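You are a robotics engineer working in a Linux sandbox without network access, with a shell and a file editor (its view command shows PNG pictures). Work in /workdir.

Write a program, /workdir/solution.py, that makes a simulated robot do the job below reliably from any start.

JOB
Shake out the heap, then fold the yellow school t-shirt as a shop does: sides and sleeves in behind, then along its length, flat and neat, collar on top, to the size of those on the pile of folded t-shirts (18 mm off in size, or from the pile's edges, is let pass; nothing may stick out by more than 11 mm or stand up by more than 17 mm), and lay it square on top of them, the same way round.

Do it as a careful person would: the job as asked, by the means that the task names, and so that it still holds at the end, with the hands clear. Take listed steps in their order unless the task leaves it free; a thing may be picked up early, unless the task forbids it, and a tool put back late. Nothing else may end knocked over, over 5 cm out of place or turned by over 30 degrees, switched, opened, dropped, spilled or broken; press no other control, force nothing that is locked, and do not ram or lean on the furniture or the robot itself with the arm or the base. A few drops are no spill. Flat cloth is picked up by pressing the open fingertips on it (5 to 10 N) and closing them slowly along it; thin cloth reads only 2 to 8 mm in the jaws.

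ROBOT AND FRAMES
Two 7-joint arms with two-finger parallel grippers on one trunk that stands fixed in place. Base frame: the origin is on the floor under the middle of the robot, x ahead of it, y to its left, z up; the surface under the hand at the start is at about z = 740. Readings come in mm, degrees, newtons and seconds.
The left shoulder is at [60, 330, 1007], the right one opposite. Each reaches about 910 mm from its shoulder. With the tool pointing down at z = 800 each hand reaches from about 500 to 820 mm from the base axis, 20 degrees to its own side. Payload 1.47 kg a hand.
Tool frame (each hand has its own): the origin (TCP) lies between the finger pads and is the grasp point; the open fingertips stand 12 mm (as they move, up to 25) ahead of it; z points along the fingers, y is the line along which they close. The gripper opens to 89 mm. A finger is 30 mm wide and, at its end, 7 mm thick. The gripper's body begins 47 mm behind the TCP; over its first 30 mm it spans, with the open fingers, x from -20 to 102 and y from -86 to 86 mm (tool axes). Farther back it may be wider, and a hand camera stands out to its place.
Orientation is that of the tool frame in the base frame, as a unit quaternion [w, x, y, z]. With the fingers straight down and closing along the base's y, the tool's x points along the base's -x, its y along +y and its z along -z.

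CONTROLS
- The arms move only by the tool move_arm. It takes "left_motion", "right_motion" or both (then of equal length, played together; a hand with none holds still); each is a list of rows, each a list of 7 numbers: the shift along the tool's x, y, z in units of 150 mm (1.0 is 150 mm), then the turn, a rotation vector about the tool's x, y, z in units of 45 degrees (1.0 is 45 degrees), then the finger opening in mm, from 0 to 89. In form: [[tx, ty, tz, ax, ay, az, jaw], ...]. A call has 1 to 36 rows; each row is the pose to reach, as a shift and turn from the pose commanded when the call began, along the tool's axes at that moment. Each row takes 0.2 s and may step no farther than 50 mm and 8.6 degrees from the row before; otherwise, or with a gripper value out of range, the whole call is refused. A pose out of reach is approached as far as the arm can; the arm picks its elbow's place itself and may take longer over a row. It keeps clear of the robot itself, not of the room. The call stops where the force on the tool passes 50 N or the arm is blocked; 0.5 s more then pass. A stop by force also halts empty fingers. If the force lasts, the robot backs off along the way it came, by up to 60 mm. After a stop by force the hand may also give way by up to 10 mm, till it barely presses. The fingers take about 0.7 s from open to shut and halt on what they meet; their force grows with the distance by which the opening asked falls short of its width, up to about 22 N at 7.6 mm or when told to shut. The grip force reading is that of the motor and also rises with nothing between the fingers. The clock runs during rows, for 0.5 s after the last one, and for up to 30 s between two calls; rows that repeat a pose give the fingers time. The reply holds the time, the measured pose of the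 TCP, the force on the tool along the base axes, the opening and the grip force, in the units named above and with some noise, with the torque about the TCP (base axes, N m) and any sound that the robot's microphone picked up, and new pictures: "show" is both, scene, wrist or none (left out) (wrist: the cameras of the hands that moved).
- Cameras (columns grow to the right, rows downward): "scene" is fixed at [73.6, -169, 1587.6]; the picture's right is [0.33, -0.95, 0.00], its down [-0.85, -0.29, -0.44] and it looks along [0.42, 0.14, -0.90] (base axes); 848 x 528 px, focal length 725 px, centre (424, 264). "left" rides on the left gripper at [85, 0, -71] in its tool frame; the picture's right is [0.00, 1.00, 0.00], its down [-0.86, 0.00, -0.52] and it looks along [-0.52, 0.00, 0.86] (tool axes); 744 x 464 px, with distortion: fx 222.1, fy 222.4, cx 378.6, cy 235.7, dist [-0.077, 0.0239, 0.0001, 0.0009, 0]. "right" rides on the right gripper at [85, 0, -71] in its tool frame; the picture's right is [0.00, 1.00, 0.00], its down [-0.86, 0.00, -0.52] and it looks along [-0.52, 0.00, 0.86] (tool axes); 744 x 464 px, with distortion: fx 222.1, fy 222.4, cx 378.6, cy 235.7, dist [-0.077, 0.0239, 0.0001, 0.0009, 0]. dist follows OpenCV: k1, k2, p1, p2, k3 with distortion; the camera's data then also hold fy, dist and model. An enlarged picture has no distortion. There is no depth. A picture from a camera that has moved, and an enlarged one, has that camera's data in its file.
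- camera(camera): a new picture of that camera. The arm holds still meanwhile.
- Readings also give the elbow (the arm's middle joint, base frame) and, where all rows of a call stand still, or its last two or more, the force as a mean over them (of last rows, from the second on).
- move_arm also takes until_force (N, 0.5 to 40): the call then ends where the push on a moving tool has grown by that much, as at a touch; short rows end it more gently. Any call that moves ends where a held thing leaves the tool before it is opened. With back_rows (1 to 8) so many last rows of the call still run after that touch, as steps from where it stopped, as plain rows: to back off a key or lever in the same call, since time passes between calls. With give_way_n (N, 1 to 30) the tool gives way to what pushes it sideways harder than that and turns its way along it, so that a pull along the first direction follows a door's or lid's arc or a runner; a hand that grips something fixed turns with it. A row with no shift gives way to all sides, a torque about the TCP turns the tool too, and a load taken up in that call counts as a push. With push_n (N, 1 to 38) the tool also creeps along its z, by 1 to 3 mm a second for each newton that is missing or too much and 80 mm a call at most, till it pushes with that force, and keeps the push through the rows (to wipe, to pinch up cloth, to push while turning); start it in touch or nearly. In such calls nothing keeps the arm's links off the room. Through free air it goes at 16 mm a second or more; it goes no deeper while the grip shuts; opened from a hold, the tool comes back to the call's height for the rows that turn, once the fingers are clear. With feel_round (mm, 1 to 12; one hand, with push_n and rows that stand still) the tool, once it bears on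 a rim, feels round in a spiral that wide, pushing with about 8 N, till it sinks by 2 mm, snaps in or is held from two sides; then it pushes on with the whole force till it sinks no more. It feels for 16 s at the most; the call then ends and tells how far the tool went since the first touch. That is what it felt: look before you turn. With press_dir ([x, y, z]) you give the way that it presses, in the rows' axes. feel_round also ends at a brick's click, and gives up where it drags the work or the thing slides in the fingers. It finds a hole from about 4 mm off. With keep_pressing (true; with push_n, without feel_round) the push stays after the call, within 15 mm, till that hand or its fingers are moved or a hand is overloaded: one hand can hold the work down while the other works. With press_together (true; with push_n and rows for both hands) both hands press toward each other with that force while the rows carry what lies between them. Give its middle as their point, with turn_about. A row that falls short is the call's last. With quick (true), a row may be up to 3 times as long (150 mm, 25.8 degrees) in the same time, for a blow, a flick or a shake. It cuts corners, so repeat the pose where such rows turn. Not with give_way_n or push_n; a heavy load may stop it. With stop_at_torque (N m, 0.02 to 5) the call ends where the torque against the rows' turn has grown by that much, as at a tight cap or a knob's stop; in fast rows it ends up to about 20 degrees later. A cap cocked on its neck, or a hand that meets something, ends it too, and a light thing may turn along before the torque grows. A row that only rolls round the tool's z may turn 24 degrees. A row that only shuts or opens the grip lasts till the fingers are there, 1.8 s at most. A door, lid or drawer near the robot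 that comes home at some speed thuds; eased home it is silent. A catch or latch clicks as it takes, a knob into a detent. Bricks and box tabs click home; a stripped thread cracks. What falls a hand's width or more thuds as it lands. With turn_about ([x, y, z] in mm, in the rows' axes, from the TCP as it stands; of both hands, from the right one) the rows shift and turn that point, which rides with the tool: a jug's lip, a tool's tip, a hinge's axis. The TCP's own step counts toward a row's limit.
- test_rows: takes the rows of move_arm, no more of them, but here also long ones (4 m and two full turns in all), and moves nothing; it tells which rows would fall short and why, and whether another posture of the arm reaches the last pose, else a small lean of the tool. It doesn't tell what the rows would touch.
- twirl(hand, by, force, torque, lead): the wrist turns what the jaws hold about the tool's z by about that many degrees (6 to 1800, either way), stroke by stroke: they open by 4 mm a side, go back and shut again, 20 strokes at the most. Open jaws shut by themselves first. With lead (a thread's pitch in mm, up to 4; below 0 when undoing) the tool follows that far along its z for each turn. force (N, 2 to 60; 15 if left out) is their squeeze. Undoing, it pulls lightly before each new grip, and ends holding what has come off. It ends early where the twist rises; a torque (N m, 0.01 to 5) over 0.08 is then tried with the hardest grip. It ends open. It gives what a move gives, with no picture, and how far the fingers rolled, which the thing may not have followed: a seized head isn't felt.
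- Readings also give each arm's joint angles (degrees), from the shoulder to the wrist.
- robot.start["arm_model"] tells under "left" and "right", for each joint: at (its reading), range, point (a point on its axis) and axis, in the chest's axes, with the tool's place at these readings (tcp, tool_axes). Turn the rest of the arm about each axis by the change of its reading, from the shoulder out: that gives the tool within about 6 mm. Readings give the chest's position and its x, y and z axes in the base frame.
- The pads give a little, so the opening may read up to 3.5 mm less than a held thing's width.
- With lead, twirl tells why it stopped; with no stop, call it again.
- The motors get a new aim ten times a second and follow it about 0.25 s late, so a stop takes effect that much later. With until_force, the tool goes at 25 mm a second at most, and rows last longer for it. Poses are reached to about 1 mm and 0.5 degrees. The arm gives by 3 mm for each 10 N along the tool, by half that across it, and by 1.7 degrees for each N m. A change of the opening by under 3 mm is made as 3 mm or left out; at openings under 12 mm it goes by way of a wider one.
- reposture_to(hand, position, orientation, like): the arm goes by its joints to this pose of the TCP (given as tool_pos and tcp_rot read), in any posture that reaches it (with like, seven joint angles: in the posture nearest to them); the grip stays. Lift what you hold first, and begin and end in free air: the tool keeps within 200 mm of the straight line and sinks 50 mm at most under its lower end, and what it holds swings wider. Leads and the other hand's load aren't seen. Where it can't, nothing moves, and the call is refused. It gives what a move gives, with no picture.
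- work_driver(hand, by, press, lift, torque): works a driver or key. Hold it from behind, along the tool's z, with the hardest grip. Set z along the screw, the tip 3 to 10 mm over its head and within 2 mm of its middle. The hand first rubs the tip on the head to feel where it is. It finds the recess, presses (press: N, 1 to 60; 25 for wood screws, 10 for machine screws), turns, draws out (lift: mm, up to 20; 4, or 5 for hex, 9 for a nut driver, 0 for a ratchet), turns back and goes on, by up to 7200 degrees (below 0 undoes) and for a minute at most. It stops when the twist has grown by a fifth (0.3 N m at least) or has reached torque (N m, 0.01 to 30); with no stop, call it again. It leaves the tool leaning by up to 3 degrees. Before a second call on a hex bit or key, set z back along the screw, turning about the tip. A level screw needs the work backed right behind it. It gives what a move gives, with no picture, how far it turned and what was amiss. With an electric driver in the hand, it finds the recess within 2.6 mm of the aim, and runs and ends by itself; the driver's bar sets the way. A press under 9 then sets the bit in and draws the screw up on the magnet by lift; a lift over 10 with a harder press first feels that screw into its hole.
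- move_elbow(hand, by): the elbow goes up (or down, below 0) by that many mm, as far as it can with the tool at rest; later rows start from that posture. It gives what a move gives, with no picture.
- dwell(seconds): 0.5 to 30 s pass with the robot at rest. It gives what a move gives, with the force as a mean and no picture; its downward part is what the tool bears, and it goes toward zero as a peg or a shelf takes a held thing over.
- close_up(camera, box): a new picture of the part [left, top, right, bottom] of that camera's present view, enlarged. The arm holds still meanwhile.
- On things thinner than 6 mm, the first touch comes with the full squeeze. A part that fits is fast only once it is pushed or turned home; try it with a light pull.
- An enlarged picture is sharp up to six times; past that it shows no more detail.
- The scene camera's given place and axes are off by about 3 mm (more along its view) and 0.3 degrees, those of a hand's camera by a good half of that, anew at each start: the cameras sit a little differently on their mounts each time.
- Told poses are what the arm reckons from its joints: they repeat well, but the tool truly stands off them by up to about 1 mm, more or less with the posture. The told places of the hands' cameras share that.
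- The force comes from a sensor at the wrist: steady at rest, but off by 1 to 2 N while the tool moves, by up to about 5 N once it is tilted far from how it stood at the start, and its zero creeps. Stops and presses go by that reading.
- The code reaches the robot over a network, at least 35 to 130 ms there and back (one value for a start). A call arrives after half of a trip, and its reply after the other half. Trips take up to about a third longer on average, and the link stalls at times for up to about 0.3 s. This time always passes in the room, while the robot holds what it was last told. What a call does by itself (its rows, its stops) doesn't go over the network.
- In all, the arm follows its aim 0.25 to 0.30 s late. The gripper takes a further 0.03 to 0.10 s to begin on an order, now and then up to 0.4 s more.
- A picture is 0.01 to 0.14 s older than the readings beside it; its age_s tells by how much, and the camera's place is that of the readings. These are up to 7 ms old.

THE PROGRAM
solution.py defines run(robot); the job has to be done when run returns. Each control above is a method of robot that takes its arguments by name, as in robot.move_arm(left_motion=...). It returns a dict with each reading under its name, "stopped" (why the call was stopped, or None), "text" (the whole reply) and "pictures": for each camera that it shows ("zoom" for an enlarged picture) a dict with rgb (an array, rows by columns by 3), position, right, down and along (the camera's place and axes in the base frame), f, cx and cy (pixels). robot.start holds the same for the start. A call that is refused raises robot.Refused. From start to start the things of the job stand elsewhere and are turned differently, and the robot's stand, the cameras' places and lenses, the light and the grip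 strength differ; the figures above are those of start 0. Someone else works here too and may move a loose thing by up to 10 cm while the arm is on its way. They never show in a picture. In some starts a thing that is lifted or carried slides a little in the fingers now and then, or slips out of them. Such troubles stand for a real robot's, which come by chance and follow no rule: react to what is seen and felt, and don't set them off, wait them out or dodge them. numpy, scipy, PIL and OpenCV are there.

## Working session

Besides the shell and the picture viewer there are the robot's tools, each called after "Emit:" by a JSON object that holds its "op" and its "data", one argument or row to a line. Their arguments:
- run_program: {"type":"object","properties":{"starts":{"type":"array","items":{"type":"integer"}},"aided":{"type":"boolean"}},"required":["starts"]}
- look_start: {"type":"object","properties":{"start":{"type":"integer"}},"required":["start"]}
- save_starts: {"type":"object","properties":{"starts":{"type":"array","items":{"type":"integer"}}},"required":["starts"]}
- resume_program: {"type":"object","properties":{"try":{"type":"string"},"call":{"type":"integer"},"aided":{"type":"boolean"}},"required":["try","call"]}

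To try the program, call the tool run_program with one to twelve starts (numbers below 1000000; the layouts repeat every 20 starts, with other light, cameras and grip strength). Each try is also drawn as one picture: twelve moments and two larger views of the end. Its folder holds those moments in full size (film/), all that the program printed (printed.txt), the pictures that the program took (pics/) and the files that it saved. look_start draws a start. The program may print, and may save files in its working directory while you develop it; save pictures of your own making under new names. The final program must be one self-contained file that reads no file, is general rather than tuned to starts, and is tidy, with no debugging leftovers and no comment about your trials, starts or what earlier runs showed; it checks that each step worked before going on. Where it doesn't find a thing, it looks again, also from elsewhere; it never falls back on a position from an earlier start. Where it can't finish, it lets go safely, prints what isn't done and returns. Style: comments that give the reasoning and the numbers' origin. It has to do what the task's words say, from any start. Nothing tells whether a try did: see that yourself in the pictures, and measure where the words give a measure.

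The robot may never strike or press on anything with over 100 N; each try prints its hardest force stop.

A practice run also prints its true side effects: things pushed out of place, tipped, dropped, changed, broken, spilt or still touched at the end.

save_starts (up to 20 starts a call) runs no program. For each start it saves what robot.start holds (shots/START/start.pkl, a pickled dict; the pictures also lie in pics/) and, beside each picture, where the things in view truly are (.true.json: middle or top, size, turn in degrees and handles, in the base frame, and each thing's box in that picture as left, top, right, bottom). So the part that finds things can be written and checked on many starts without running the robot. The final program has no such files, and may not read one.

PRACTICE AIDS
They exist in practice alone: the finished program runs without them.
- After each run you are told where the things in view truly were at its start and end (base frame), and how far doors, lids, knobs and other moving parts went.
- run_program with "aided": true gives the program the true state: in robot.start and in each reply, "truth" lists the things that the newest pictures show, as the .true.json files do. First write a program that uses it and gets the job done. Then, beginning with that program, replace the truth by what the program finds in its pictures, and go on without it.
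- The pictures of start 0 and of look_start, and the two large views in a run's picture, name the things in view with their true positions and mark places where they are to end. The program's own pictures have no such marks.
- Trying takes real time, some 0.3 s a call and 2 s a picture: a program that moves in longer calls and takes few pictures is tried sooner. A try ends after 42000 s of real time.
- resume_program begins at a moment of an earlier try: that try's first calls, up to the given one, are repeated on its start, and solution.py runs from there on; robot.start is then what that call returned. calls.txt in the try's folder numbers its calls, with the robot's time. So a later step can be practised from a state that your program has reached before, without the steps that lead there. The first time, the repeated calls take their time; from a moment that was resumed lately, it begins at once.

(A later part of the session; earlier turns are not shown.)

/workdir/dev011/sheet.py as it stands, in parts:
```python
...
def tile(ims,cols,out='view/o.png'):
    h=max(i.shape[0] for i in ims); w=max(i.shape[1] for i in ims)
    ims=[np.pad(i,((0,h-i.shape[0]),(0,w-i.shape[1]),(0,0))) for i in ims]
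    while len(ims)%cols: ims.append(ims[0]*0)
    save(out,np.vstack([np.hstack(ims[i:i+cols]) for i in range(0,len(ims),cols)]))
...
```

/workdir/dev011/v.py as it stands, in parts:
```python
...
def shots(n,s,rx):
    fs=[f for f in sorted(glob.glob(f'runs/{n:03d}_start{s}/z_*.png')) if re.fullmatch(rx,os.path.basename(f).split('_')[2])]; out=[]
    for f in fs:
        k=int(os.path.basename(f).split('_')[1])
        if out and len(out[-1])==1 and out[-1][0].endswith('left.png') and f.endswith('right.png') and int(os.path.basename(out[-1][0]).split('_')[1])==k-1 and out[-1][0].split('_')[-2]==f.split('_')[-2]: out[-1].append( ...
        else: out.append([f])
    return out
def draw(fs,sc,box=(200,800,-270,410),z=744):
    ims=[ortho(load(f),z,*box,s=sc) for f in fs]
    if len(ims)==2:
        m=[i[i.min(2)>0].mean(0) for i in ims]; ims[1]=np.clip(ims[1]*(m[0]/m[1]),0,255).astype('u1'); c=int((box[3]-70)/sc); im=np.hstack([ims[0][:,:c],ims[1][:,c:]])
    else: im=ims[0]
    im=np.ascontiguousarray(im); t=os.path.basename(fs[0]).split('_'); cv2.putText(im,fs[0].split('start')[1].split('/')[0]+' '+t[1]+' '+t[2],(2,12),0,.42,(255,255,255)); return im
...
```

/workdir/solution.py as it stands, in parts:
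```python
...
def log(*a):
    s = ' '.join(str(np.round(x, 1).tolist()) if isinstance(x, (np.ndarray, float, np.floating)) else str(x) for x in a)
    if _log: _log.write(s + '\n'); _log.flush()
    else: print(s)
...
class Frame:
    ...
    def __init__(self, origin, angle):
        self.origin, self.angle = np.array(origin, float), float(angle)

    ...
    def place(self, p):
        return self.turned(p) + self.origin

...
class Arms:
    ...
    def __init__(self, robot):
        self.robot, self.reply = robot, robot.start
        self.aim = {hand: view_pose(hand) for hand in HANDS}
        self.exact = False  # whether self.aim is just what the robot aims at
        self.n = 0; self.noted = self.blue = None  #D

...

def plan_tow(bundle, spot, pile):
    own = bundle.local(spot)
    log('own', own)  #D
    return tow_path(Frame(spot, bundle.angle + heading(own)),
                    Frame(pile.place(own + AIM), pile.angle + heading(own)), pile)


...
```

```bash
cd /workdir; for s in 48 51 53 54 55 57 58; do echo == $s; grep -A30 '^SNAP folded' runs/012_start$s/log.txt | grep -E '^(SNAP (folded|arrived|placed)|BOX|own|TOW|PINCH|RESULT|      right)' | cut -c1-230 | head -14; grep -m1 RESULT runs/012_start$s/log.txt; grep BLUE runs/012_start$s/log.txt; done
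```

```text
== 48
SNAP folded n 76 own [[269.0, 36.0, 756.0], [262.0, 92.0, 755.0], [363.0, 34.0, 749.0], [370.0, 86.0, 745.0]] neck [296.0, 72.0, 777.0] open 0.3 top 788.0 mid [368.0, 66.0, 752.0]
BOX [356.1, 65.6] 174.7 size [225.7, 222.1] out lo [14.7, 22.0] out hi [5.2, 5.3]
      right [451.7, -424.3, 1100.0, -270.0, 0.0, 0.0, 89.0] off [1.2, 2.6, -0.3] open 88.8 F [0.0, 0.0, -0.2]
BOX [451.9, -434.2] 19.6 size [225.2, 201.8] out lo [3.5, 3.2] out hi [5.3, 4.4]
BOX [451.9, -434.2] 19.6 size [225.2, 201.8] out lo [3.5, 3.2] out hi [5.3, 4.4]
own [-70.1, -105.0]
TOW 180 320 800 steer 62 stretch 0 strike 0 over 0 run 851
PINCH tow [('right', [436.0, 164.0], -50)]
      right [435.5, 163.8, 777.6, -50.3, 0.0, 0.0, 0.0] off [-0.2, 0.8, 0.2] open 3.6 F [0.2, 0.7, 1.1]
      right [417.3, -558.1, 817.6, -205.4, 0.0, 0.0, 0.0] off [0.4, 0.8, 0.5] open 3.6 F [0.5, 2.0, 2.6]
SNAP arrived n 81 own [[501.0, -336.0, 797.0], [538.0, -384.0, 791.0], [422.0, -388.0, 791.0], [440.0, -433.0, 786.0]] neck [531.0, -355.0, 790.0] open 0.3 top 812.0 mid [432.0, -418.0, 790.0]
      right [451.9, -424.2, 1100.0, -270.0, 0.0, 0.0, 89.0] off [-0.2, -1.4, -0.5] open 88.8 F [0.3, 0.4, -0.4]
SNAP placed n 83 own [[501.0, -335.0, 797.0], [538.0, -384.0, 791.0], [422.0, -388.0, 791.0], [440.0, -432.0, 786.0]] neck [531.0, -355.0, 790.0] open 0.3 top 812.0 mid [432.0, -417.0, 790.0]
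BOX [440.6, -412.8] 32.1 size [230.4, 218.8] out lo [2.1, 8.2] out hi [7.1, 13.8]
RESULT off [-6.4, 22.0] turn 12.5 size [230.4, 218.8] bulge 13.8 error 49.5
BLUE [455.0, -431.0, 771.0] 21.0
== 51
SNAP folded n 54 own [[284.0, 37.0, 753.0], [306.0, 63.0, 750.0], [407.0, 119.0, 752.0], [425.0, 15.0, 747.0]] neck [298.0, 61.0, 757.0] open 0.3 top 787.0 mid [415.0, 66.0, 755.0]
BOX [400.7, 69.9] 177.4 size [231.2, 211.8] out lo [6.2, 23.4] out hi [5.0, 5.4]
      right [415.5, -441.5, 1100.0, -270.0, 0.0, 0.0, 89.0] off [-0.5, -0.5, -1.0] open 88.8 F [-0.1, -0.4, 0.2]
BOX [415.6, -451.5] 6.1 size [224.2, 200.7] out lo [3.7, 3.2] out hi [5.4, 4.4]
BOX [415.6, -451.5] 6.1 size [224.2, 200.7] out lo [3.7, 3.2] out hi [5.4, 4.4]
own [-80.7, -93.2]
TOW 240 620 620 steer 56 stretch 2 strike 0 over 0 run 983
PINCH tow [('right', [486.0, 159.0], -48)]
      right [485.6, 159.3, 777.6, -47.6, 0.0, 0.0, 0.0] off [0.2, 0.6, 0.0] open 4.9 F [1.0, 0.2, 2.6]
      right [370.8, -510.7, 825.4, -218.9, 0.0, 0.0, 0.0] off [0.0, -0.3, -0.4] open 4.1 F [1.3, 1.0, 1.0]
      right [341.3, -553.2, 817.6, -218.9, 0.0, 0.0, 0.0] off [0.4, -0.2, 0.6] open 4.1 F [1.5, 2.0, 3.9]
SNAP arrived n 60 own [[528.0, -378.0, 793.0], [510.0, -401.0, 790.0], [424.0, -479.0, 793.0], [389.0, -371.0, 792.0]] neck [511.0, -412.0, 795.0] open 0.3 top 822.0 mid [404.0, -431.0, 792.0]
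      right [415.6, -441.5, 1100.0, -270.0, 0.0, 0.0, 89.0] off [0.2, -0.0, 0.2] open 88.3 F [0.1, -0.3, 0.2]
SNAP placed n 62 own [[529.0, -375.0, 793.0], [510.0, -401.0, 790.0], [424.0, -477.0, 793.0], [389.0, -370.0, 792.0]] neck [511.0, -410.0, 794.0] open 0.3 top 820.0 mid [405.0, -428.0, 792.0]
RESULT off [4.6, 19.6] turn 5.1 size [230.9, 221.6] bulge 9.6 error 30.2
BLUE [419.0, -447.0, 771.0] 7.0
BLUE [415.0, -452.0, 771.0] 7.0
BLUE [416.0, -452.0, 771.0] 7.0
== 53
SNAP folded n 69 own [[770.0, 112.0, 750.0], [746.0, 61.0, 751.0], [619.0, 69.0, 745.0], [611.0, 42.0, 752.0]] neck [735.0, 67.0, 767.0] open 0.3 top 788.0 mid [640.0, 64.0, 753.0]
BOX [649.1, 71.6] 2.7 size [213.8, 233.6] out lo [8.1, 7.7] out hi [15.0, 7.2]
      right [417.5, -416.5, 1100.0, -270.0, 0.0, 0.0, 89.0] off [0.5, 0.5, -0.3] open 88.8 F [0.1, 0.1, 0.3]
BOX [417.8, -427.3] 30.6 size [226.3, 202.7] out lo [3.6, 3.1] out hi [5.3, 4.2]
BOX [417.8, -427.3] 30.6 size [226.3, 202.7] out lo [3.6, 3.1] out hi [5.3, 4.2]
own [-84.0, -94.5]
TOW 10 460 460 steer 24 stretch 0 strike 0 over 0 run 568
PINCH tow [('right', [570.0, -27.0], -222)]
      right [569.5, -26.7, 777.6, -222.3, 0.0, 0.0, 0.0] off [0.2, 0.4, -0.1] open 6.0 F [0.4, 0.0, 1.3]
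      right [390.1, -553.5, 817.6, -194.4, 0.0, 0.0, 0.0] off [0.5, 0.1, 1.0] open 6.5 F [-0.1, 2.2, 3.0]
SNAP arrived n 74 own [[445.0, -275.0, 776.0], [469.0, -351.0, 795.0], [366.0, -428.0, 786.0], [379.0, -458.0, 792.0]] neck [458.0, -372.0, 806.0] open 0.3 top 825.0 mid [386.0, -422.0, 789.0]
      right [417.8, -417.3, 1100.0, -270.0, 0.0, 0.0, 89.0] off [0.3, -0.5, -0.9] open 88.8 F [-0.2, 0.1, 0.5]
SNAP placed n 76 own [[445.0, -275.0, 776.0], [469.0, -350.0, 795.0], [366.0, -427.0, 786.0], [379.0, -457.0, 791.0]] neck [458.0, -371.0, 806.0] open 0.3 top 826.0 mid [386.0, -422.0, 789.0]
BOX [398.9, -419.0] 38.6 size [222.7, 222.5] out lo [3.7, 1.9] out hi [7.2, 4.6]
RESULT off [-15.0, 14.8] turn 7.9 size [222.7, 222.5] bulge 7.2 error 31.4
BLUE [423.0, -424.0, 771.0] 32.0
BLUE [423.0, -425.0, 771.0] 32.0
== 54
SNAP folded n 73 own [[731.0, 115.0, 772.0], [754.0, 22.0, 757.0], [638.0, 43.0, 745.0], [616.0, 90.0, 745.0]] neck [740.0, 70.0, 759.0] open 0.3 top 782.0 mid [627.0, 66.0, 753.0]
BOX [634.1, 65.0] 0.7 size [230.1, 232.1] out lo [4.9, 13.0] out hi [9.6, 9.2]
      right [499.5, -423.1, 1100.0, -270.0, 0.0, 0.0, 89.0] off [0.5, 0.8, 0.0] open 89.0 F [-0.9, 0.1, -0.9]
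BOX [499.3, -433.8] 20.8 size [228.2, 205.1] out lo [4.1, 3.1] out hi [5.7, 4.6]
BOX [499.3, -433.8] 20.8 size [228.2, 205.1] out lo [4.1, 3.1] out hi [5.7, 4.6]
own [-74.1, -95.6]
TOW 10 460 460 steer 30 stretch 0 strike 0 over 0 run 532
PINCH tow [('right', [561.0, -31.0], -224)]
      right [561.1, -31.4, 777.6, -224.3, 0.0, 0.0, 0.0] off [-0.3, 0.2, -0.1] open 7.7 F [-0.6, 0.2, 0.3]
      right [460.2, -550.9, 817.6, -204.2, 0.0, 0.0, 0.0] off [0.4, -0.2, 1.0] open 7.7 F [-1.0, 1.8, 1.6]
SNAP arrived n 78 own [[555.0, -325.0, 799.0], [606.0, -398.0, 797.0], [494.0, -440.0, 786.0], [455.0, -402.0, 787.0]] neck [576.0, -366.0, 788.0] open 0.3 top 815.0 mid [476.0, -421.0, 791.0]
      right [499.3, -423.8, 1100.0, -270.0, 0.0, 0.0, 89.0] off [0.5, -0.4, -0.5] open 88.3 F [-0.6, 0.2, -0.9]
SNAP placed n 80 own [[555.0, -325.0, 799.0], [605.0, -398.0, 797.0], [494.0, -441.0, 786.0], [455.0, -402.0, 787.0]] neck [576.0, -367.0, 788.0] open 0.3 top 815.0 mid [476.0, -421.0, 792.0]
BOX [487.9, -416.1] 33.5 size [240.6, 226.3] out lo [3.6, 8.9] out hi [1.4, 17.9]
RESULT off [-7.3, 18.6] turn 12.7 size [240.6, 226.3] bulge 17.9 error 47.8
BLUE [501.0, -429.0, 771.0] 22.0
== 55
SNAP folded n 80 own [[747.0, 125.0, 762.0], [755.0, 59.0, 753.0], [657.0, 11.0, 749.0], [587.0, 86.0, 745.0]] neck [742.0, 94.0, 752.0] open 0.3 top 785.0 mid [636.0, 65.0, 752.0]
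BOX [649.7, 73.0] 8.1 size [247.0, 229.9] out lo [2.3, 6.9] out hi [9.0, 8.2]
      right [421.7, -424.7, 1100.0, -270.0, 0.0, 0.0, 89.0] off [0.2, 0.4, 0.5] open 88.8 F [0.3, 0.1, -0.3]
BOX [421.0, -434.0] 84.0 size [203.1, 226.1] out lo [4.1, 6.1] out hi [5.0, 3.8]
BOX [420.9, -434.4] -4.6 size [226.5, 204.3] out lo [3.9, 3.4] out hi [4.9, 3.1]
own [-79.2, -86.2]
TOW 10 620 620 steer 29 stretch 0 strike 0 over 0 run 607
PINCH tow [('right', [583.0, -23.0], -217)]
      right [583.4, -23.5, 777.6, -216.9, 0.0, 0.0, 0.0] off [0.3, 0.2, 0.0] open 7.6 F [0.3, -0.5, 1.7]
      right [331.0, -513.6, 817.6, -229.6, 0.0, 0.0, 0.0] off [0.4, 0.3, 1.6] open 7.6 F [1.7, 1.1, 3.7]
SNAP arrived n 85 own [[556.0, -408.0, 800.0], [542.0, -479.0, 795.0], [428.0, -494.0, 790.0], [391.0, -403.0, 787.0]] neck [527.0, -449.0, 793.0] open 0.3 top 821.0 mid [424.0, -437.0, 792.0]
      right [420.9, -424.4, 1100.0, -270.0, 0.0, 0.0, 89.0] off [-0.8, -0.5, -0.3] open 88.8 F [0.4, -0.5, -0.3]
SNAP placed n 87 own [[554.0, -409.0, 801.0], [541.0, -480.0, 796.0], [425.0, -496.0, 790.0], [391.0, -403.0, 787.0]] neck [523.0, -454.0, 792.0] open 0.3 top 819.0 mid [422.0, -439.0, 792.0]
BOX [435.3, -435.1] -8.1 size [233.1, 229.6] out lo [2.4, 6.6] out hi [17.1, 7.6]
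RESULT off [11.4, -1.6] turn -3.5 size [233.1, 229.6] bulge 17.1 error 18.6
BLUE [422.0, -434.0, 771.0] -4.0
BLUE [420.0, -435.0, 771.0] -4.0
== 57
SNAP folded n 70 own [[678.0, 200.0, 744.0], [678.0, -33.0, 750.0], [611.0, 60.0, 745.0], [548.0, 156.0, 780.0]] neck [724.0, 90.0, 757.0] open 0.3 top 809.0 mid [618.0, 76.0, 757.0]
BOX [637.1, 76.3] -0.7 size [232.8, 218.8] out lo [12.8, 9.0] out hi [4.3, 9.9]
      right [483.0, -427.4, 1100.0, -270.0, 0.0, 0.0, 89.0] off [0.8, 1.1, 0.0] open 89.0 F [0.1, 0.0, -0.4]
BOX [482.8, -437.6] 6.5 size [227.4, 203.2] out lo [3.6, 3.3] out hi [4.5, 4.2]
BOX [482.8, -437.6] 6.5 size [227.4, 203.2] out lo [3.6, 3.3] out hi [4.5, 4.2]
own [-80.5, -85.5]
TOW 10 620 620 steer 35 stretch 0 strike 0 over 0 run 604
PINCH tow [('right', [556.0, -8.0], -226)]
      right [555.5, -8.3, 777.6, -225.7, 0.0, 0.0, 0.0] off [0.4, -0.0, 0.2] open 4.8 F [0.0, 0.5, 0.7]
      right [408.6, -532.2, 817.6, -218.5, 0.0, 0.0, 0.0] off [0.4, -0.2, 0.1] open 4.5 F [1.8, 1.5, 1.7]
SNAP arrived n 75 own [[541.0, -310.0, 771.0], [550.0, -542.0, 785.0], [473.0, -451.0, 786.0], [414.0, -342.0, 810.0]] neck [585.0, -418.0, 789.0] open 0.3 top 839.0 mid [482.0, -433.0, 795.0]
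      right [482.8, -427.6, 1100.0, -270.0, 0.0, 0.0, 89.0] off [-0.7, -0.8, -0.1] open 89.0 F [0.0, -0.1, -0.4]
SNAP placed n 77 own [[541.0, -310.0, 770.0], [550.0, -541.0, 784.0], [474.0, -449.0, 786.0], [414.0, -342.0, 810.0]] neck [585.0, -418.0, 789.0] open 0.3 top 839.0 mid [483.0, -432.0, 795.0]
BOX [500.3, -436.3] 3.5 size [230.1, 216.9] out lo [4.1, 5.6] out hi [4.5, 24.4]
RESULT off [22.6, -2.7] turn -3.0 size [230.1, 216.9] bulge 24.4 error 28.4
BLUE [485.0, -431.0, 771.0] 7.0
BLUE [479.0, -443.0, 771.0] 7.0
== 58
SNAP folded n 73 own [[678.0, 179.0, 752.0], [680.0, -52.0, 750.0], [582.0, 47.0, 745.0], [579.0, 83.0, 745.0]] neck [724.0, 48.0, 751.0] open 0.3 top 778.0 mid [617.0, 64.0, 753.0]
BOX [631.2, 64.3] -1.8 size [232.4, 216.4] out lo [3.4, 7.3] out hi [6.3, 7.5]
      right [367.6, -526.3, 1100.0, -270.0, 0.0, 0.0, 89.0] off [0.6, 0.8, 0.9] open 88.9 F [0.1, -0.1, 0.2]
BOX [367.0, -535.1] 87.2 size [202.4, 225.3] out lo [3.2, 5.5] out hi [6.1, 3.2]
BOX [366.9, -535.3] -1.2 size [225.2, 202.5] out lo [3.3, 2.7] out hi [4.5, 4.4]
own [-84.3, -82.4]
TOW 10 620 620 steer 36 stretch 0 strike 0 over 0 run 715
PINCH tow [('right', [544.0, -15.0], -227)]
      right [544.3, -15.4, 777.6, -226.8, 0.0, 0.0, 0.0] off [-0.2, 0.4, -0.3] open 6.8 F [0.6, 0.0, 0.7]
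      right [276.9, -615.8, 817.6, -226.2, 0.0, 0.0, 0.0] off [-0.2, 0.6, 0.9] open 6.8 F [2.0, 0.7, 2.0]
SNAP arrived n 78 own [[430.0, -416.0, 795.0], [441.0, -649.0, 777.0], [333.0, -547.0, 786.0], [333.0, -510.0, 786.0]] neck [468.0, -560.0, 788.0] open 0.3 top 816.0 mid [366.0, -534.0, 792.0]
      right [366.9, -525.3, 1100.0, -270.0, 0.0, 0.0, 89.0] off [-0.4, 1.0, -0.6] open 88.5 F [0.5, -0.6, 0.3]
SNAP placed n 80 own [[430.0, -416.0, 795.0], [441.0, -648.0, 775.0], [334.0, -547.0, 786.0], [334.0, -510.0, 787.0]] neck [467.0, -563.0, 788.0] open 0.3 top 816.0 mid [366.0, -534.0, 792.0]
BOX [381.9, -534.6] -2.2 size [231.7, 221.5] out lo [10.4, 2.8] out hi [4.2, 10.0]
RESULT off [12.0, -1.0] turn -1.0 size [231.7, 221.5] bulge 10.4 error 14.0
BLUE [370.0, -532.0, 771.0] 0.0
```

```bash
cd /workdir; for s in $(seq 48 59); do echo $s $(grep -m1 VAR runs/012_start$s/log.txt) $(grep WIDTHS runs/012_start$s/log.txt); grep 'PINCH \(hemfold\|sleevefold\)' runs/012_start$s/log.txt | tr '\n' ' '; echo; done; python - <<'E'
import sys; sys.path.insert(0,'dev')
from v import *
ims=[]
for s in (48,52,54,55):
    for rx in ('hems','sleeves'):
        fs=shots(12,s,rx)[-1]
        ims.append(draw(fs,1.25,box=(210,790,-160,300),z=750))
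tile(ims,4)
E
```

```text
48 VAR {'bow': 0.48, 'sleeve': 155, 'hemdn': 400} WIDTHS [(99, 101), (106, 104), (112, 104), (116, 104), (119, 107), (115, 113), (109, 105), (106, 104), (96, 100)]
PINCH hemfold [('left', [319.0, 214.0], 180)] PINCH hemfold [('right', [321.0, -84.0], -180)] PINCH sleevefold [('left', [563.0, 291.0], 180)] PINCH sleevefold [('right', [566.0, -157.0], -180)] 
49 VAR {'bow': 0.72, 'sleeve': 155, 'hemdn': 400} WIDTHS [(95, 99), (99, 107), (96, 110), (98, 110), (96, 108), (95, 97), (95, 91), (92, 86), (86, 82)]
PINCH hemfold [('left', [347.0, 212.0], 180)] PINCH hemfold [('right', [344.0, -70.0], -180)] PINCH sleevefold [('left', [592.0, 279.0], 180)] PINCH sleevefold [('right', [589.0, -131.0], -180)] 
50 VAR {'bow': 0.48, 'sleeve': 185, 'hemdn': 400} WIDTHS [(98, 94), (103, 103), (103, 106), (100, 112), (98, 108), (91, 103), (87, 99), (82, 94), (76, 88)]
PINCH hemfold [('left', [354.0, 214.0], 179)] PINCH hemfold [('right', [351.0, -78.0], -181)] PINCH sleevefold [('left', [570.0, 275.0], 179)] PINCH sleevefold [('right', [565.0, -135.0], -181)] 
51 VAR {'bow': 0.72, 'sleeve': 185, 'hemdn': 400} WIDTHS [(105, 99), (101, 103), (106, 98), (112, 98), (109, 107), (103, 107), (96, 104), (86, 104), (75, 101)]
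PINCH hemfold [('left', [358.0, 216.0], 179)] PINCH hemfold [('right', [356.0, -68.0], -181)] PINCH sleevefold [('left', [574.0, 219.0], 179)] PINCH sleevefold [('right', [571.0, -73.0], -181)] 
52 VAR {'bow': 0.48, 'sleeve': 155, 'hemdn': 425} WIDTHS [(97, 104), (101, 113), (106, 116), (109, 121), (108, 122), (109, 121), (106, 116), (103, 111), (96, 102)]
PINCH hemfold [('left', [331.0, 218.0], 179)] PINCH hemfold [('right', [324.0, -74.0], -181)] PINCH sleevefold [('left', [602.0, 275.0], 179)] PINCH sleevefold [('right', [593.0, -149.0], -181)] 
53 VAR {'bow': 0.72, 'sleeve': 155, 'hemdn': 425} WIDTHS [(99, 97), (108, 101), (110, 112), (113, 117), (113, 117), (114, 116), (114, 108), (109, 99), (97, 85)]
PINCH hemfold [('left', [732.0, 208.0], 179)] PINCH hemfold [('right', [729.0, -86.0], -181)] PINCH sleevefold [('left', [463.0, 281.0], 179)] PINCH sleevefold [('right', [458.0, -147.0], -181)] 
54 VAR {'bow': 0.48, 'sleeve': 185, 'hemdn': 425} WIDTHS [(98, 98), (100, 104), (102, 108), (104, 113), (108, 117), (106, 118), (102, 116), (98, 112), (98, 105)]
PINCH hemfold [('left', [685.0, 217.0], 182)] PINCH hemfold [('right', [697.0, -81.0], -178)] PINCH sleevefold [('left', [442.0, 268.0], 182)] PINCH sleevefold [('right', [458.0, -91.0], -178)] 
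55 VAR {'bow': 0.72, 'sleeve': 185, 'hemdn': 425} WIDTHS [(96, 102), (104, 98), (109, 107), (115, 109), (120, 110), (122, 110), (123, 105), (117, 97), (109, 91)]
PINCH hemfold [('left', [683.0, 210.0], 179)] PINCH hemfold [('right', [681.0, -80.0], -181)] PINCH sleevefold [('left', [444.0, 271.0], 179)] PINCH sleevefold [('right', [441.0, -81.0], -181)] 
56 VAR {'bow': 0.48, 'sleeve': 155, 'hemdn': 375} WIDTHS [(102, 96), (107, 105), (102, 110), (101, 110), (94, 115), (86, 118), (81, 117), (78, 116), (75, 109)]
PINCH hemfold [('left', [382.0, 216.0], 179)] PINCH hemfold [('right', [374.0, -80.0], -181)] PINCH sleevefold [('left', [603.0, 261.0], 179)] PINCH sleevefold [('right', [593.0, -151.0], -181)] 
57 VAR {'bow': 0.72, 'sleeve': 155, 'hemdn': 375} WIDTHS [(98, 100), (105, 111), (112, 113), (113, 113), (105, 111), (104, 109), (101, 108), (117, 113), (108, 106)]
PINCH hemfold [('left', [644.0, 226.0], 182)] PINCH hemfold [('right', [653.0, -78.0], -178)] PINCH sleevefold [('left', [424.0, 227.0], 182)] PINCH sleevefold [('right', [432.0, -75.0], -178)] 
58 VAR {'bow': 0.48, 'sleeve': 185, 'hemdn': 375} WIDTHS [(96, 94), (104, 100), (111, 103), (114, 107), (115, 108), (113, 111), (108, 108), (106, 112), (97, 117)]
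PINCH hemfold [('left', [627.0, 220.0], 182)] PINCH hemfold [('right', [636.0, -86.0], -178)] PINCH sleevefold [('left', [437.0, 215.0], 182)] PINCH sleevefold [('right', [446.0, -87.0], -178)] 
59 VAR {'bow': 0.72, 'sleeve': 185, 'hemdn': 375} WIDTHS [(100, 102), (108, 102), (113, 115), (113, 120), (112, 122), (108, 119), (95, 117), (114, 118), (100, 114)]
PINCH hemfold [('left', [350.0, 222.0], 179)] PINCH hemfold [('right', [347.0, -74.0], -181)] PINCH sleevefold [('left', [541.0, 287.0], 179)] PINCH sleevefold [('right', [537.0, -123.0], -181)] 
```

View /workdir/view/o.png

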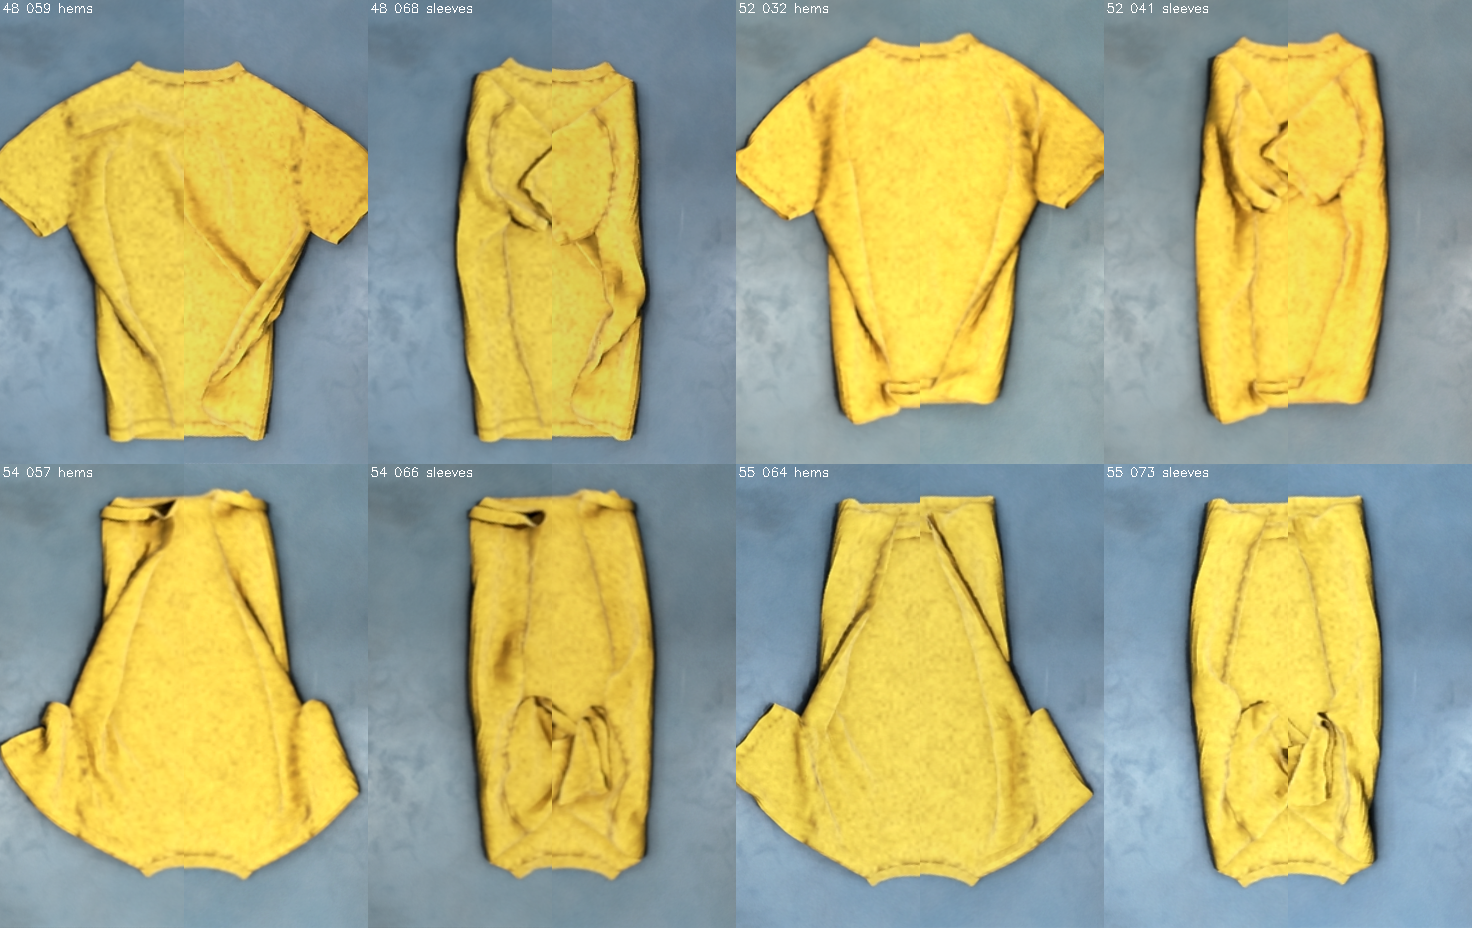

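```bash
cd /workdir; cat > /tmp/b.py <<'E'
import sys,json,glob,re; sys.path.insert(0,'dev')
import numpy as np
g={}; exec(open('runs/012_start48/solution.py').read(),g); g['log']=lambda *a:None
Frame,Pile,heading,way,norm,wrap=(g[k] for k in 'Frame Pile heading way norm wrap'.split())
D=[]
for s in (48,51,53,54,55,57,58):
    L=open(f'runs/012_start{s}/log.txt').read(); L=L[L.index('SNAP folded'):]
    B=[(eval(m[1]),float(m[2]),eval(m[3])) for m in re.finditer(r'BOX (\[.*?\]) (\S+) size (\[.*?\])',L[:L.index('TOW')])]
    b=Frame(*B[0][:2]); p=Pile.__new__(Pile); Frame.__init__(p,*B[-1][:2]); p.size=np.array(B[-1][2])
    spot=np.array(eval(re.search(r"PINCH tow \[\('right', (\[.*?\])",L)[1]))
    pl,tu=g['plan_tow'](b,spot,p)
    sn={m[1]:(np.array(eval(m[2]))[:2],np.array(eval(m[3]))[:2]) for m in re.finditer(r'SNAP (folded|arrived) .*neck (\[.*?\]).*mid (\[.*?\])',L)}
    a0=heading(spot-sn['folded'][1]); a1=heading(pl[-1]-sn['arrived'][1]); n0=heading(spot-sn['folded'][0]); n1=heading(pl[-1]-sn['arrived'][0])
    D.append((s,spot,pl,tu,a0,a1,wrap(n1-n0),p,norm(spot-sn['folded'][1]),norm(pl[-1]-sn['arrived'][1])))
def sim(spot,pl,a0,Lf):
    a=a0; q=spot
    for i,p in enumerate(pl):
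        for k in range(10):
            d=(p-q)/10; a+=np.degrees(d@g['left_of'](way(a))/Lf(i,len(pl),p))
        q=p
    return a
for s,spot,pl,tu,a0,a1,dn,p,r0,r1 in D:
    print(s,'r',round(r0),round(r1),'plan',round(tu[-1]),'mid',round(wrap(a1-a0),1),'neck',round(dn,1),'err by L',[round(wrap(a1-sim(spot,pl,a0,lambda *a:L)),1) for L in (110,130,150,185,220,260,320)],'last dirs rel. final',[round(wrap(heading(pl[-k]-pl[-k-1])-a1)) for k in (1,3,6,9,12)])
import matplotlib; matplotlib.use('Agg'); import matplotlib.pyplot as P
f,ax=P.subplots(2,4,figsize=(16,8))
for A,(s,spot,pl,tu,a0,a1,dn,p,*_) in zip(ax.flat,D):
    A.plot(-pl[:,1],pl[:,0],'.-'); c=p.place(np.array([(1,1),(1,-1),(-1,-1),(-1,1),(1,1)])*[122,107]); A.plot(-c[:,1],c[:,0]); A.set_title(s); A.set_aspect(1)
P.savefig('view/o.png',dpi=70)
E
python /tmp/b.py
```

```text
48 r 119 141 plan -155 mid -151.3 neck -152.6 err by L [np.float64(10.7), np.float64(10.8), np.float64(10.4), np.float64(8.0), np.float64(3.7), np.float64(-3.2), np.float64(-16.5)] last dirs rel. final [-8, -8, -8, -26, -25]
51 r 117 137 plan -171 mid -170.1 neck -167.9 err by L [np.float64(9.9), np.float64(10.0), np.float64(9.6), np.float64(7.6), np.float64(3.7), np.float64(-2.9), np.float64(-16.6)] last dirs rel. final [-8, -8, -8, -8, -39]
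53 r 115 132 plan 28 mid 39.6 neck 40.0 err by L [np.float64(7.1), np.float64(8.8), np.float64(10.3), np.float64(12.7), np.float64(14.8), np.float64(16.8), np.float64(19.4)] last dirs rel. final [0, -1, -12, -20, -25]
54 r 117 130 plan 20 mid 27.1 neck 28.4 err by L [np.float64(11.6), np.float64(10.9), np.float64(10.4), np.float64(9.9), np.float64(9.9), np.float64(10.1), np.float64(10.8)] last dirs rel. final [-17, -14, -7, -3, -1]
55 r 103 120 plan -13 mid -19.7 neck -18.3 err by L [np.float64(6.2), np.float64(3.3), np.float64(0.6), np.float64(-3.4), np.float64(-6.5), np.float64(-9.3), np.float64(-12.3)] last dirs rel. final [-13, -18, -4, 13, 30]
57 r 104 123 plan 7 mid -0.0 neck 2.6 err by L [np.float64(9.4), np.float64(6.4), np.float64(3.7), np.float64(-0.1), np.float64(-2.8), np.float64(-4.9), np.float64(-6.9)] last dirs rel. final [-18, -23, -8, 12, 31]
58 r 108 121 plan 1 mid -5.0 neck -3.1 err by L [np.float64(9.5), np.float64(6.3), np.float64(3.5), np.float64(-0.6), np.float64(-3.7), np.float64(-6.4), np.float64(-9.0)] last dirs rel. final [-21, -23, -2, 15, 27]Traceback (most recent call last):
  File "/tmp/b.py", line 24, in <module>
    import matplotlib; matplotlib.use('Agg'); import matplotlib.pyplot as P
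    ^^^^^^^^^^^^^^^^^
ModuleNotFoundError: No module named 'matplotlib'
```

```bash
cd /workdir; grep -B3 -A3 'passed its limit' runs/0*/log.txt | cut -c1-250 | tail -70; grep -h -A3 '^PINCH' runs/012_start5[0-5]/log.txt | grep -E '^ +(left|right)' | sed 's/.*open/open/' | head -30 | tr '\n' ';'
```

```text
--
runs/004_start5/log.txt-      right [445.8, -153.3, 1100.0, -10.0, 0.0, 0.0, 89.0] off 2.4 0.8 open 88.3 F [0.3, -0.1, 0.0]
runs/004_start5/log.txt-SNAP laid1 n 20 own [[395.0, -201.0, 741.0], [406.0, -180.0, 748.0], [391.0, -115.0, 741.0], [407.0, -193.0, 752.0]] neck [430.0, -176.0, 803.0] open 0.2 top 842.0
runs/004_start5/log.txt-tail [392.0, -336.0] [0.1, 1.0] len 726.0
runs/004_start5/log.txt:  #21 rows 14q t 25.6 dt 2.2 real 33 stopped in row 6 (right hand): the force on the tool passed its limit at 59 N (the readings are from after the stop); the commanded pose is now the measured one
runs/004_start5/log.txt-      right [393.8, -314.1, 792.6, -94.7, 0.0, 0.0, 0.0] off 9.1 1.3 open 60.0 F [0.1, 0.1, 3.0]
runs/004_start5/log.txt-SNAP pinched1 n 22 own [[395.0, -201.0, 741.0], [405.0, -180.0, 749.0], [391.0, -115.0, 741.0], [407.0, -193.0, 752.0]] neck [432.0, -179.0, 801.0] open 0.2 top 838.0
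runs/004_start5/log.txt-  #23 rows 11q t 27.0 dt 1.4 real 38 stopped in row 3 (right hand): the held thing left the tool; the commanded pose is now the measured one
--
runs/004_start6/log.txt-      right [400.0, -220.0, 830.0, -90.0, 0.0, 0.0, 0.0] off 0.6 0.2 open 18.4 F [-0.3, 0.1, 0.0]
runs/004_start6/log.txt-SNAP laid0 n 9 own [[353.0, -184.0, 742.0], [415.0, -176.0, 766.0], [431.0, -228.0, 741.0], [345.0, -108.0, 744.0]] neck [463.0, -159.0, 742.0] open 0.2 top 859.0
runs/004_start6/log.txt-tail [422.0, -30.0] [-0.1, -1.0] len 191.3
runs/004_start6/log.txt:  #10 rows 13q t 14.1 dt 2.0 real 108 stopped in row 5 (right hand): the force on the tool passed its limit at 68 N (the readings are from after the stop) (hand on the other arm); the commanded pose is now the measured one
runs/004_start6/log.txt-      left [419.5, -51.9, 792.6, 83.5, 0.0, 0.0, 0.0] off 14.2 10.3 open 59.8 F [-15.9, 19.0, 38.1]
runs/004_start6/log.txt-SNAP pinched0 n 11 own [[342.0, -205.0, 742.0], [416.0, -201.0, 763.0], [434.0, -255.0, 741.0], [332.0, -116.0, 744.0]] neck [484.0, -187.0, 742.0] open 0.2 top 837.0
runs/004_start6/log.txt:  #12 rows 3q t 16.1 dt 2.0 real 68 stopped in row 3 (left hand): the force on the tool passed its limit at 58 N (the readings are from after the stop) (hand on the other arm); the commanded pose is now the measured one
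runs/004_start6/log.txt-      right [400.0, -220.0, 930.0, -90.0, 0.0, 0.0, 89.0] off 73.0 13.1 open 88.4 F [0.6, -1.5, 0.7]
runs/004_start6/log.txt-  #13 rows 11q t 18.8 dt 2.7 real 25  left hand out of reach, approached as far as the arm can: row 7 (row 7: the arm is stretched; short by 35.0 mm and 2.0 degrees)
runs/004_start6/log.txt-      left [494.6, 11.6, 1420.0, 90.0, 35.5, -26.0, 0.0] off 25.5 2.2 open 0.0 F [0.4, -0.4, 1.0]
--
runs/004_start6/log.txt-      left [420.0, 130.0, 1200.0, 5.0, -15.0, 0.0, 89.0] off 0.8 0.3 open 88.4 F [-0.1, -0.1, -1.0]
runs/004_start6/log.txt-SNAP diagview n 34 own [[365.0, -258.0, 759.0], [327.0, -200.0, 747.0], [467.0, -221.0, 777.0], [395.0, -272.0, 744.0]] neck [471.0, -158.0, 745.0] open 0.2 top 840.0
runs/004_start6/log.txt-third [365.0, -258.0] [-0.0, 1.0]
runs/004_start6/log.txt:  #35 rows 14q t 40.8 dt 2.2 real 87 stopped in row 6 (right hand): the force on the tool passed its limit at 50 N (the readings are from after the stop) (hand on the other arm); the commanded pose is now the measured one
runs/004_start6/log.txt-      left [364.6, -238.0, 792.6, 91.2, 0.0, 0.0, 0.0] off 19.5 2.8 open 59.5 F [1.0, 0.2, 0.9]
runs/004_start6/log.txt-  #36 rows 11q t 43.9 dt 3.1 real 144 
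runs/004_start6/log.txt-      left [520.0, 200.0, 1300.0, 90.0, 11.5, -3.3, 0.0] off 3.6 0.5 open 0.0 F [0.8, -0.2, 0.1]
--
runs/004_start7/log.txt-      right [400.0, -220.0, 830.0, -90.0, 0.0, 0.0, 0.0] off 0.5 0.2 open 14.5 F [0.2, -0.1, 0.3]
runs/004_start7/log.txt-SNAP laid0 n 9 own [[391.0, -183.0, 741.0], [407.0, -163.0, 751.0], [384.0, -120.0, 741.0], [407.0, -202.0, 751.0]] neck [412.0, -177.0, 820.0] open 0.1 top 853.0
runs/004_start7/log.txt-tail [308.0, -144.0] [1.0, -0.1] len 119.3
runs/004_start7/log.txt:  #10 rows 13q t 12.6 dt 1.6 real 104 stopped in row 5 (left hand): the force on the tool passed its limit at 64 N (the readings are from after the stop) (hand on the other arm); the commanded pose is now the measured one
runs/004_start7/log.txt-      left [329.8, -146.9, 792.6, -7.5, 0.0, 0.0, 0.0] off 58.7 4.4 open 60.0 F [-0.2, -0.6, 2.9]
runs/004_start7/log.txt-SNAP pinched0 n 11 own [[390.0, -183.0, 741.0], [407.0, -166.0, 754.0], [383.0, -118.0, 741.0], [405.0, -206.0, 751.0]] neck [410.0, -180.0, 818.0] open 0.1 top 851.0
runs/004_start7/log.txt:  #12 rows 3q t 14.6 dt 2.0 real 72 stopped in row 3 (left hand): the force on the tool passed its limit at 65 N (the readings are from after the stop) (hand on the other arm); the commanded pose is now the measured one
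runs/004_start7/log.txt-      right [400.0, -220.0, 930.0, -90.0, 0.0, 0.0, 89.0] off 60.1 6.2 open 88.7 F [1.1, -2.9, 1.3]
runs/004_start7/log.txt-  #13 rows 11q t 18.2 dt 3.6 real 36 
runs/004_start7/log.txt-      left [494.6, 11.6, 1420.0, 90.0, 35.5, -26.0, 0.0] off 58.8 5.9 open 0.0 F [-0.6, 0.2, 0.3]
--
runs/008_start6/log.txt-      right [480.0, -235.0, 1120.0, -270.0, 0.0, 12.0, 89.0] off 1.5 0.6 open 88.4 F [-0.4, -0.1, 0.3]
runs/008_start6/log.txt-SNAP look2 n 35 own [[319.0, 325.0, 754.0], [507.0, 71.0, 751.0], [312.0, -212.0, 773.0], [434.0, 66.0, 741.0]] neck [383.0, -159.0, 744.0] open 0.4 top 792.0 corners [[319.0, 325.0, 754.0], [310.0, 329.0, 752.0], [316.0, -236
runs/008_start6/log.txt-FIT score 300.8 outside 7.6 cover 0.4 hem 0.0 sh 0.0 badge 0.0 a 129.8 t [483.2, -171.7]
runs/008_start6/log.txt:  #36 rows 14q t 87.3 dt 3.5 real 35 gap 475 stopped in row 12 (left hand): the force on the tool passed its limit at 50 N (the readings are from after the stop); the commanded pose is now the measured one
runs/008_start6/log.txt-      left [308.4, 304.1, 776.6, 276.8, 0.0, 0.0, 0.0] off 11.7 0.2 open 3.7 F [0.1, 0.0, 0.0]
runs/008_start6/log.txt-  #37 rows 27q t 95.4 dt 8.1 real 242 gap 228 
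runs/008_start6/log.txt-      left [420.0, 490.0, 830.0, 270.0, 0.0, 0.0, 0.0] off 3.0 0.3 open 3.1 F [0.2, 0.1, -0.5]
--
runs/008_start8/log.txt-      right [480.0, -235.0, 1120.0, -270.0, 0.0, 12.0, 89.0] off 2.7 0.4 open 88.8 F [0.3, 0.0, -0.2]
runs/008_start8/log.txt-SNAP look1 n 23 own [[335.0, 360.0, 746.0], [513.0, 96.0, 746.0], [322.0, -193.0, 749.0], [569.0, 209.0, 747.0]] neck [465.0, -55.0, 742.0] open 0.6 top 770.0 corners [[325.0, 365.0, 747.0], [292.0, -180.0, 753.0], [436.0, -11
runs/008_start8/log.txt-FIT score 498.7 outside 75.5 cover 0.6 hem 0.0 sh 0.0 badge 0.0 a 134.6 t [474.1, -60.6]
runs/008_start8/log.txt:  #24 rows 14q t 71.1 dt 3.2 real 47 gap 488 stopped in row 11 (left hand): the force on the tool passed its limit at 52 N (the readings are from after the stop); the commanded pose is now the measured one
runs/008_start8/log.txt-      left [325.3, 346.0, 776.6, 268.1, 0.0, 0.0, 0.0] off 11.7 0.3 open 12.0 F [0.0, -0.3, 0.1]
runs/008_start8/log.txt-  #25 rows 27q t 79.1 dt 8.0 real 261 gap 228 
runs/008_start8/log.txt-      left [420.0, 490.0, 830.0, 270.0, 0.0, 0.0, 0.0] off 2.7 0.2 open 3.6 F [-0.1, -0.1, -0.1]
--
runs/012_start48/log.txt-FIT {'top': (0.82, -179), 'body': (1.0, -180)} (345, 6, -180) ['shake', 'top', 'hem', 'top', 'hem', 'top']
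runs/012_start48/log.txt-FACE badge 0.0 neck 0.0
runs/012_start48/log.txt-PINCH hem [('left', [281.0, 214.0], 270), ('right', [279.0, -84.0], -270)]
runs/012_start48/log.txt:  #45 rows 14 t 121.2 dt 4.0 real 68 gap 188 stopped in row 13 (left hand): the force on the tool passed its limit at 89 N (the readings are from after the stop); the commanded pose is now the measured one
runs/012_start48/log.txt-      left [281.1, 214.1, 776.6, 270.4, 0.0, 0.0, 0.0] off [-0.5, -0.8, -8.9] open 5.2 F [0.9, 0.2, 2.3]
runs/012_start48/log.txt-      right [279.0, -83.7, 776.6, -269.6, 0.0, 0.0, 0.0] off [-0.6, 1.7, -8.7] open 4.0 F [0.8, 0.3, 0.5]
runs/012_start48/log.txt-SETBACK a move was cut short
--
runs/012_start55/log.txt-FIT {'top': (0.9, 7), 'body': (0.5, 10)} (268, 13, 4) ['shake', 'hem', 'hem']
runs/012_start55/log.txt-FLAT length 471.5 span -259.6 193.5 outside 2324.0 mid [546.4, 53.2]
runs/012_start55/log.txt-PINCH shoulders [('left', [385.0, 215.0], 277), ('right', [433.0, -152.0], -263)]
runs/012_start55/log.txt:  #30 rows 14 t 84.2 dt 3.6 real 96 gap 260 stopped in row 13 (left hand): the force on the tool passed its limit at 50 N (the readings are from after the stop); the commanded pose is now the measured one
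runs/012_start55/log.txt-      left [384.6, 214.8, 776.6, 276.7, 0.0, 0.0, 0.0] off [-1.0, -2.0, -7.8] open 4.0 F [-1.5, 0.7, 9.3]
runs/012_start55/log.txt-      right [433.2, -152.2, 776.6, -263.3, 0.0, 0.0, 0.0] off [1.0, 2.6, -8.5] open 3.6 F [-0.7, 0.1, 2.1]
runs/012_start55/log.txt-SETBACK a move was cut short
open 5.3 F [0.3, -0.1, -0.1];open 88.9 F [0.5, 0.4, 0.1];open 4.9 F [0.4, 0.1, -0.2];open 4.2 F [-0.1, -0.1, -0.2];open 4.9 F [0.1, 0.2, 0.2];open 3.4 F [0.1, -0.6, 0.2];open 88.9 F [0.3, 0.3, 0.1];open 88.9 F [0.0, 0.3, 0.2];open 3.0 F [0.3, 0.1, -0.2];open 2.7 F [0.0, 0.4, 0.0];open 88.9 F [0.3, 0.2, 0.2];open 88.5 F [0.0, -0.2, 0.2];open 3.0 F [0.2, 0.1, 0.1];open 4.2 F [0.0, 0.3, 0.7];open 0.4 F [0.2, 0.2, 0.1];open 52.1 F [-0.2, 0.0, 0.3];open 4.9 F [-0.2, -0.1, -0.3];open 88.8 F [0.4, -0.7, 0.3];open 4.3 F [0.4, -0.3, -0.2];open 3.2 F [-0.5, 0.1, -0.2];open 4.1 F [0.2, -0.3, 0.1];open 3.2 F [-0.7, 0.2, -0.4];open 3.5 F [0.2, -0.2, 0.0];open 3.2 F [-0.4, 0.0, -0.2];open 88.8 F [0.3, 0.0, 0.2];open 88.8 F [-0.4, -0.5, -0.1];open 2.7 F [0.4, -0.2, 0.2];open 4.9 F [-0.6, 0.3, -0.3];open 88.8 F [0.5, 0.0, 0.0];open 88.8 F [-0.4, -0.1, -0.2];
```

```bash
cd /workdir; python - <<'E'
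import sys; sys.path.insert(0,'dev')
from v import *
ims=[]
for s in (48,49,52,55):
    for rx in ('sleeves',):
        pass
    for f in sorted(glob.glob(f'runs/012_start{s}/z_*_length_*.png'))[:2]:
        im=cv2.imread(f)[...,::-1]; ims.append(cv2.resize(im,(480,370),interpolation=cv2.INTER_AREA))
    fs=shots(12,s,'folded')[0]; x=380 if s<53 else 640
    ims.append(draw(fs,.92,box=(x-170,x+170,-110,250),z=752))
tile(ims,3)
E
```

```text
(no output)
```

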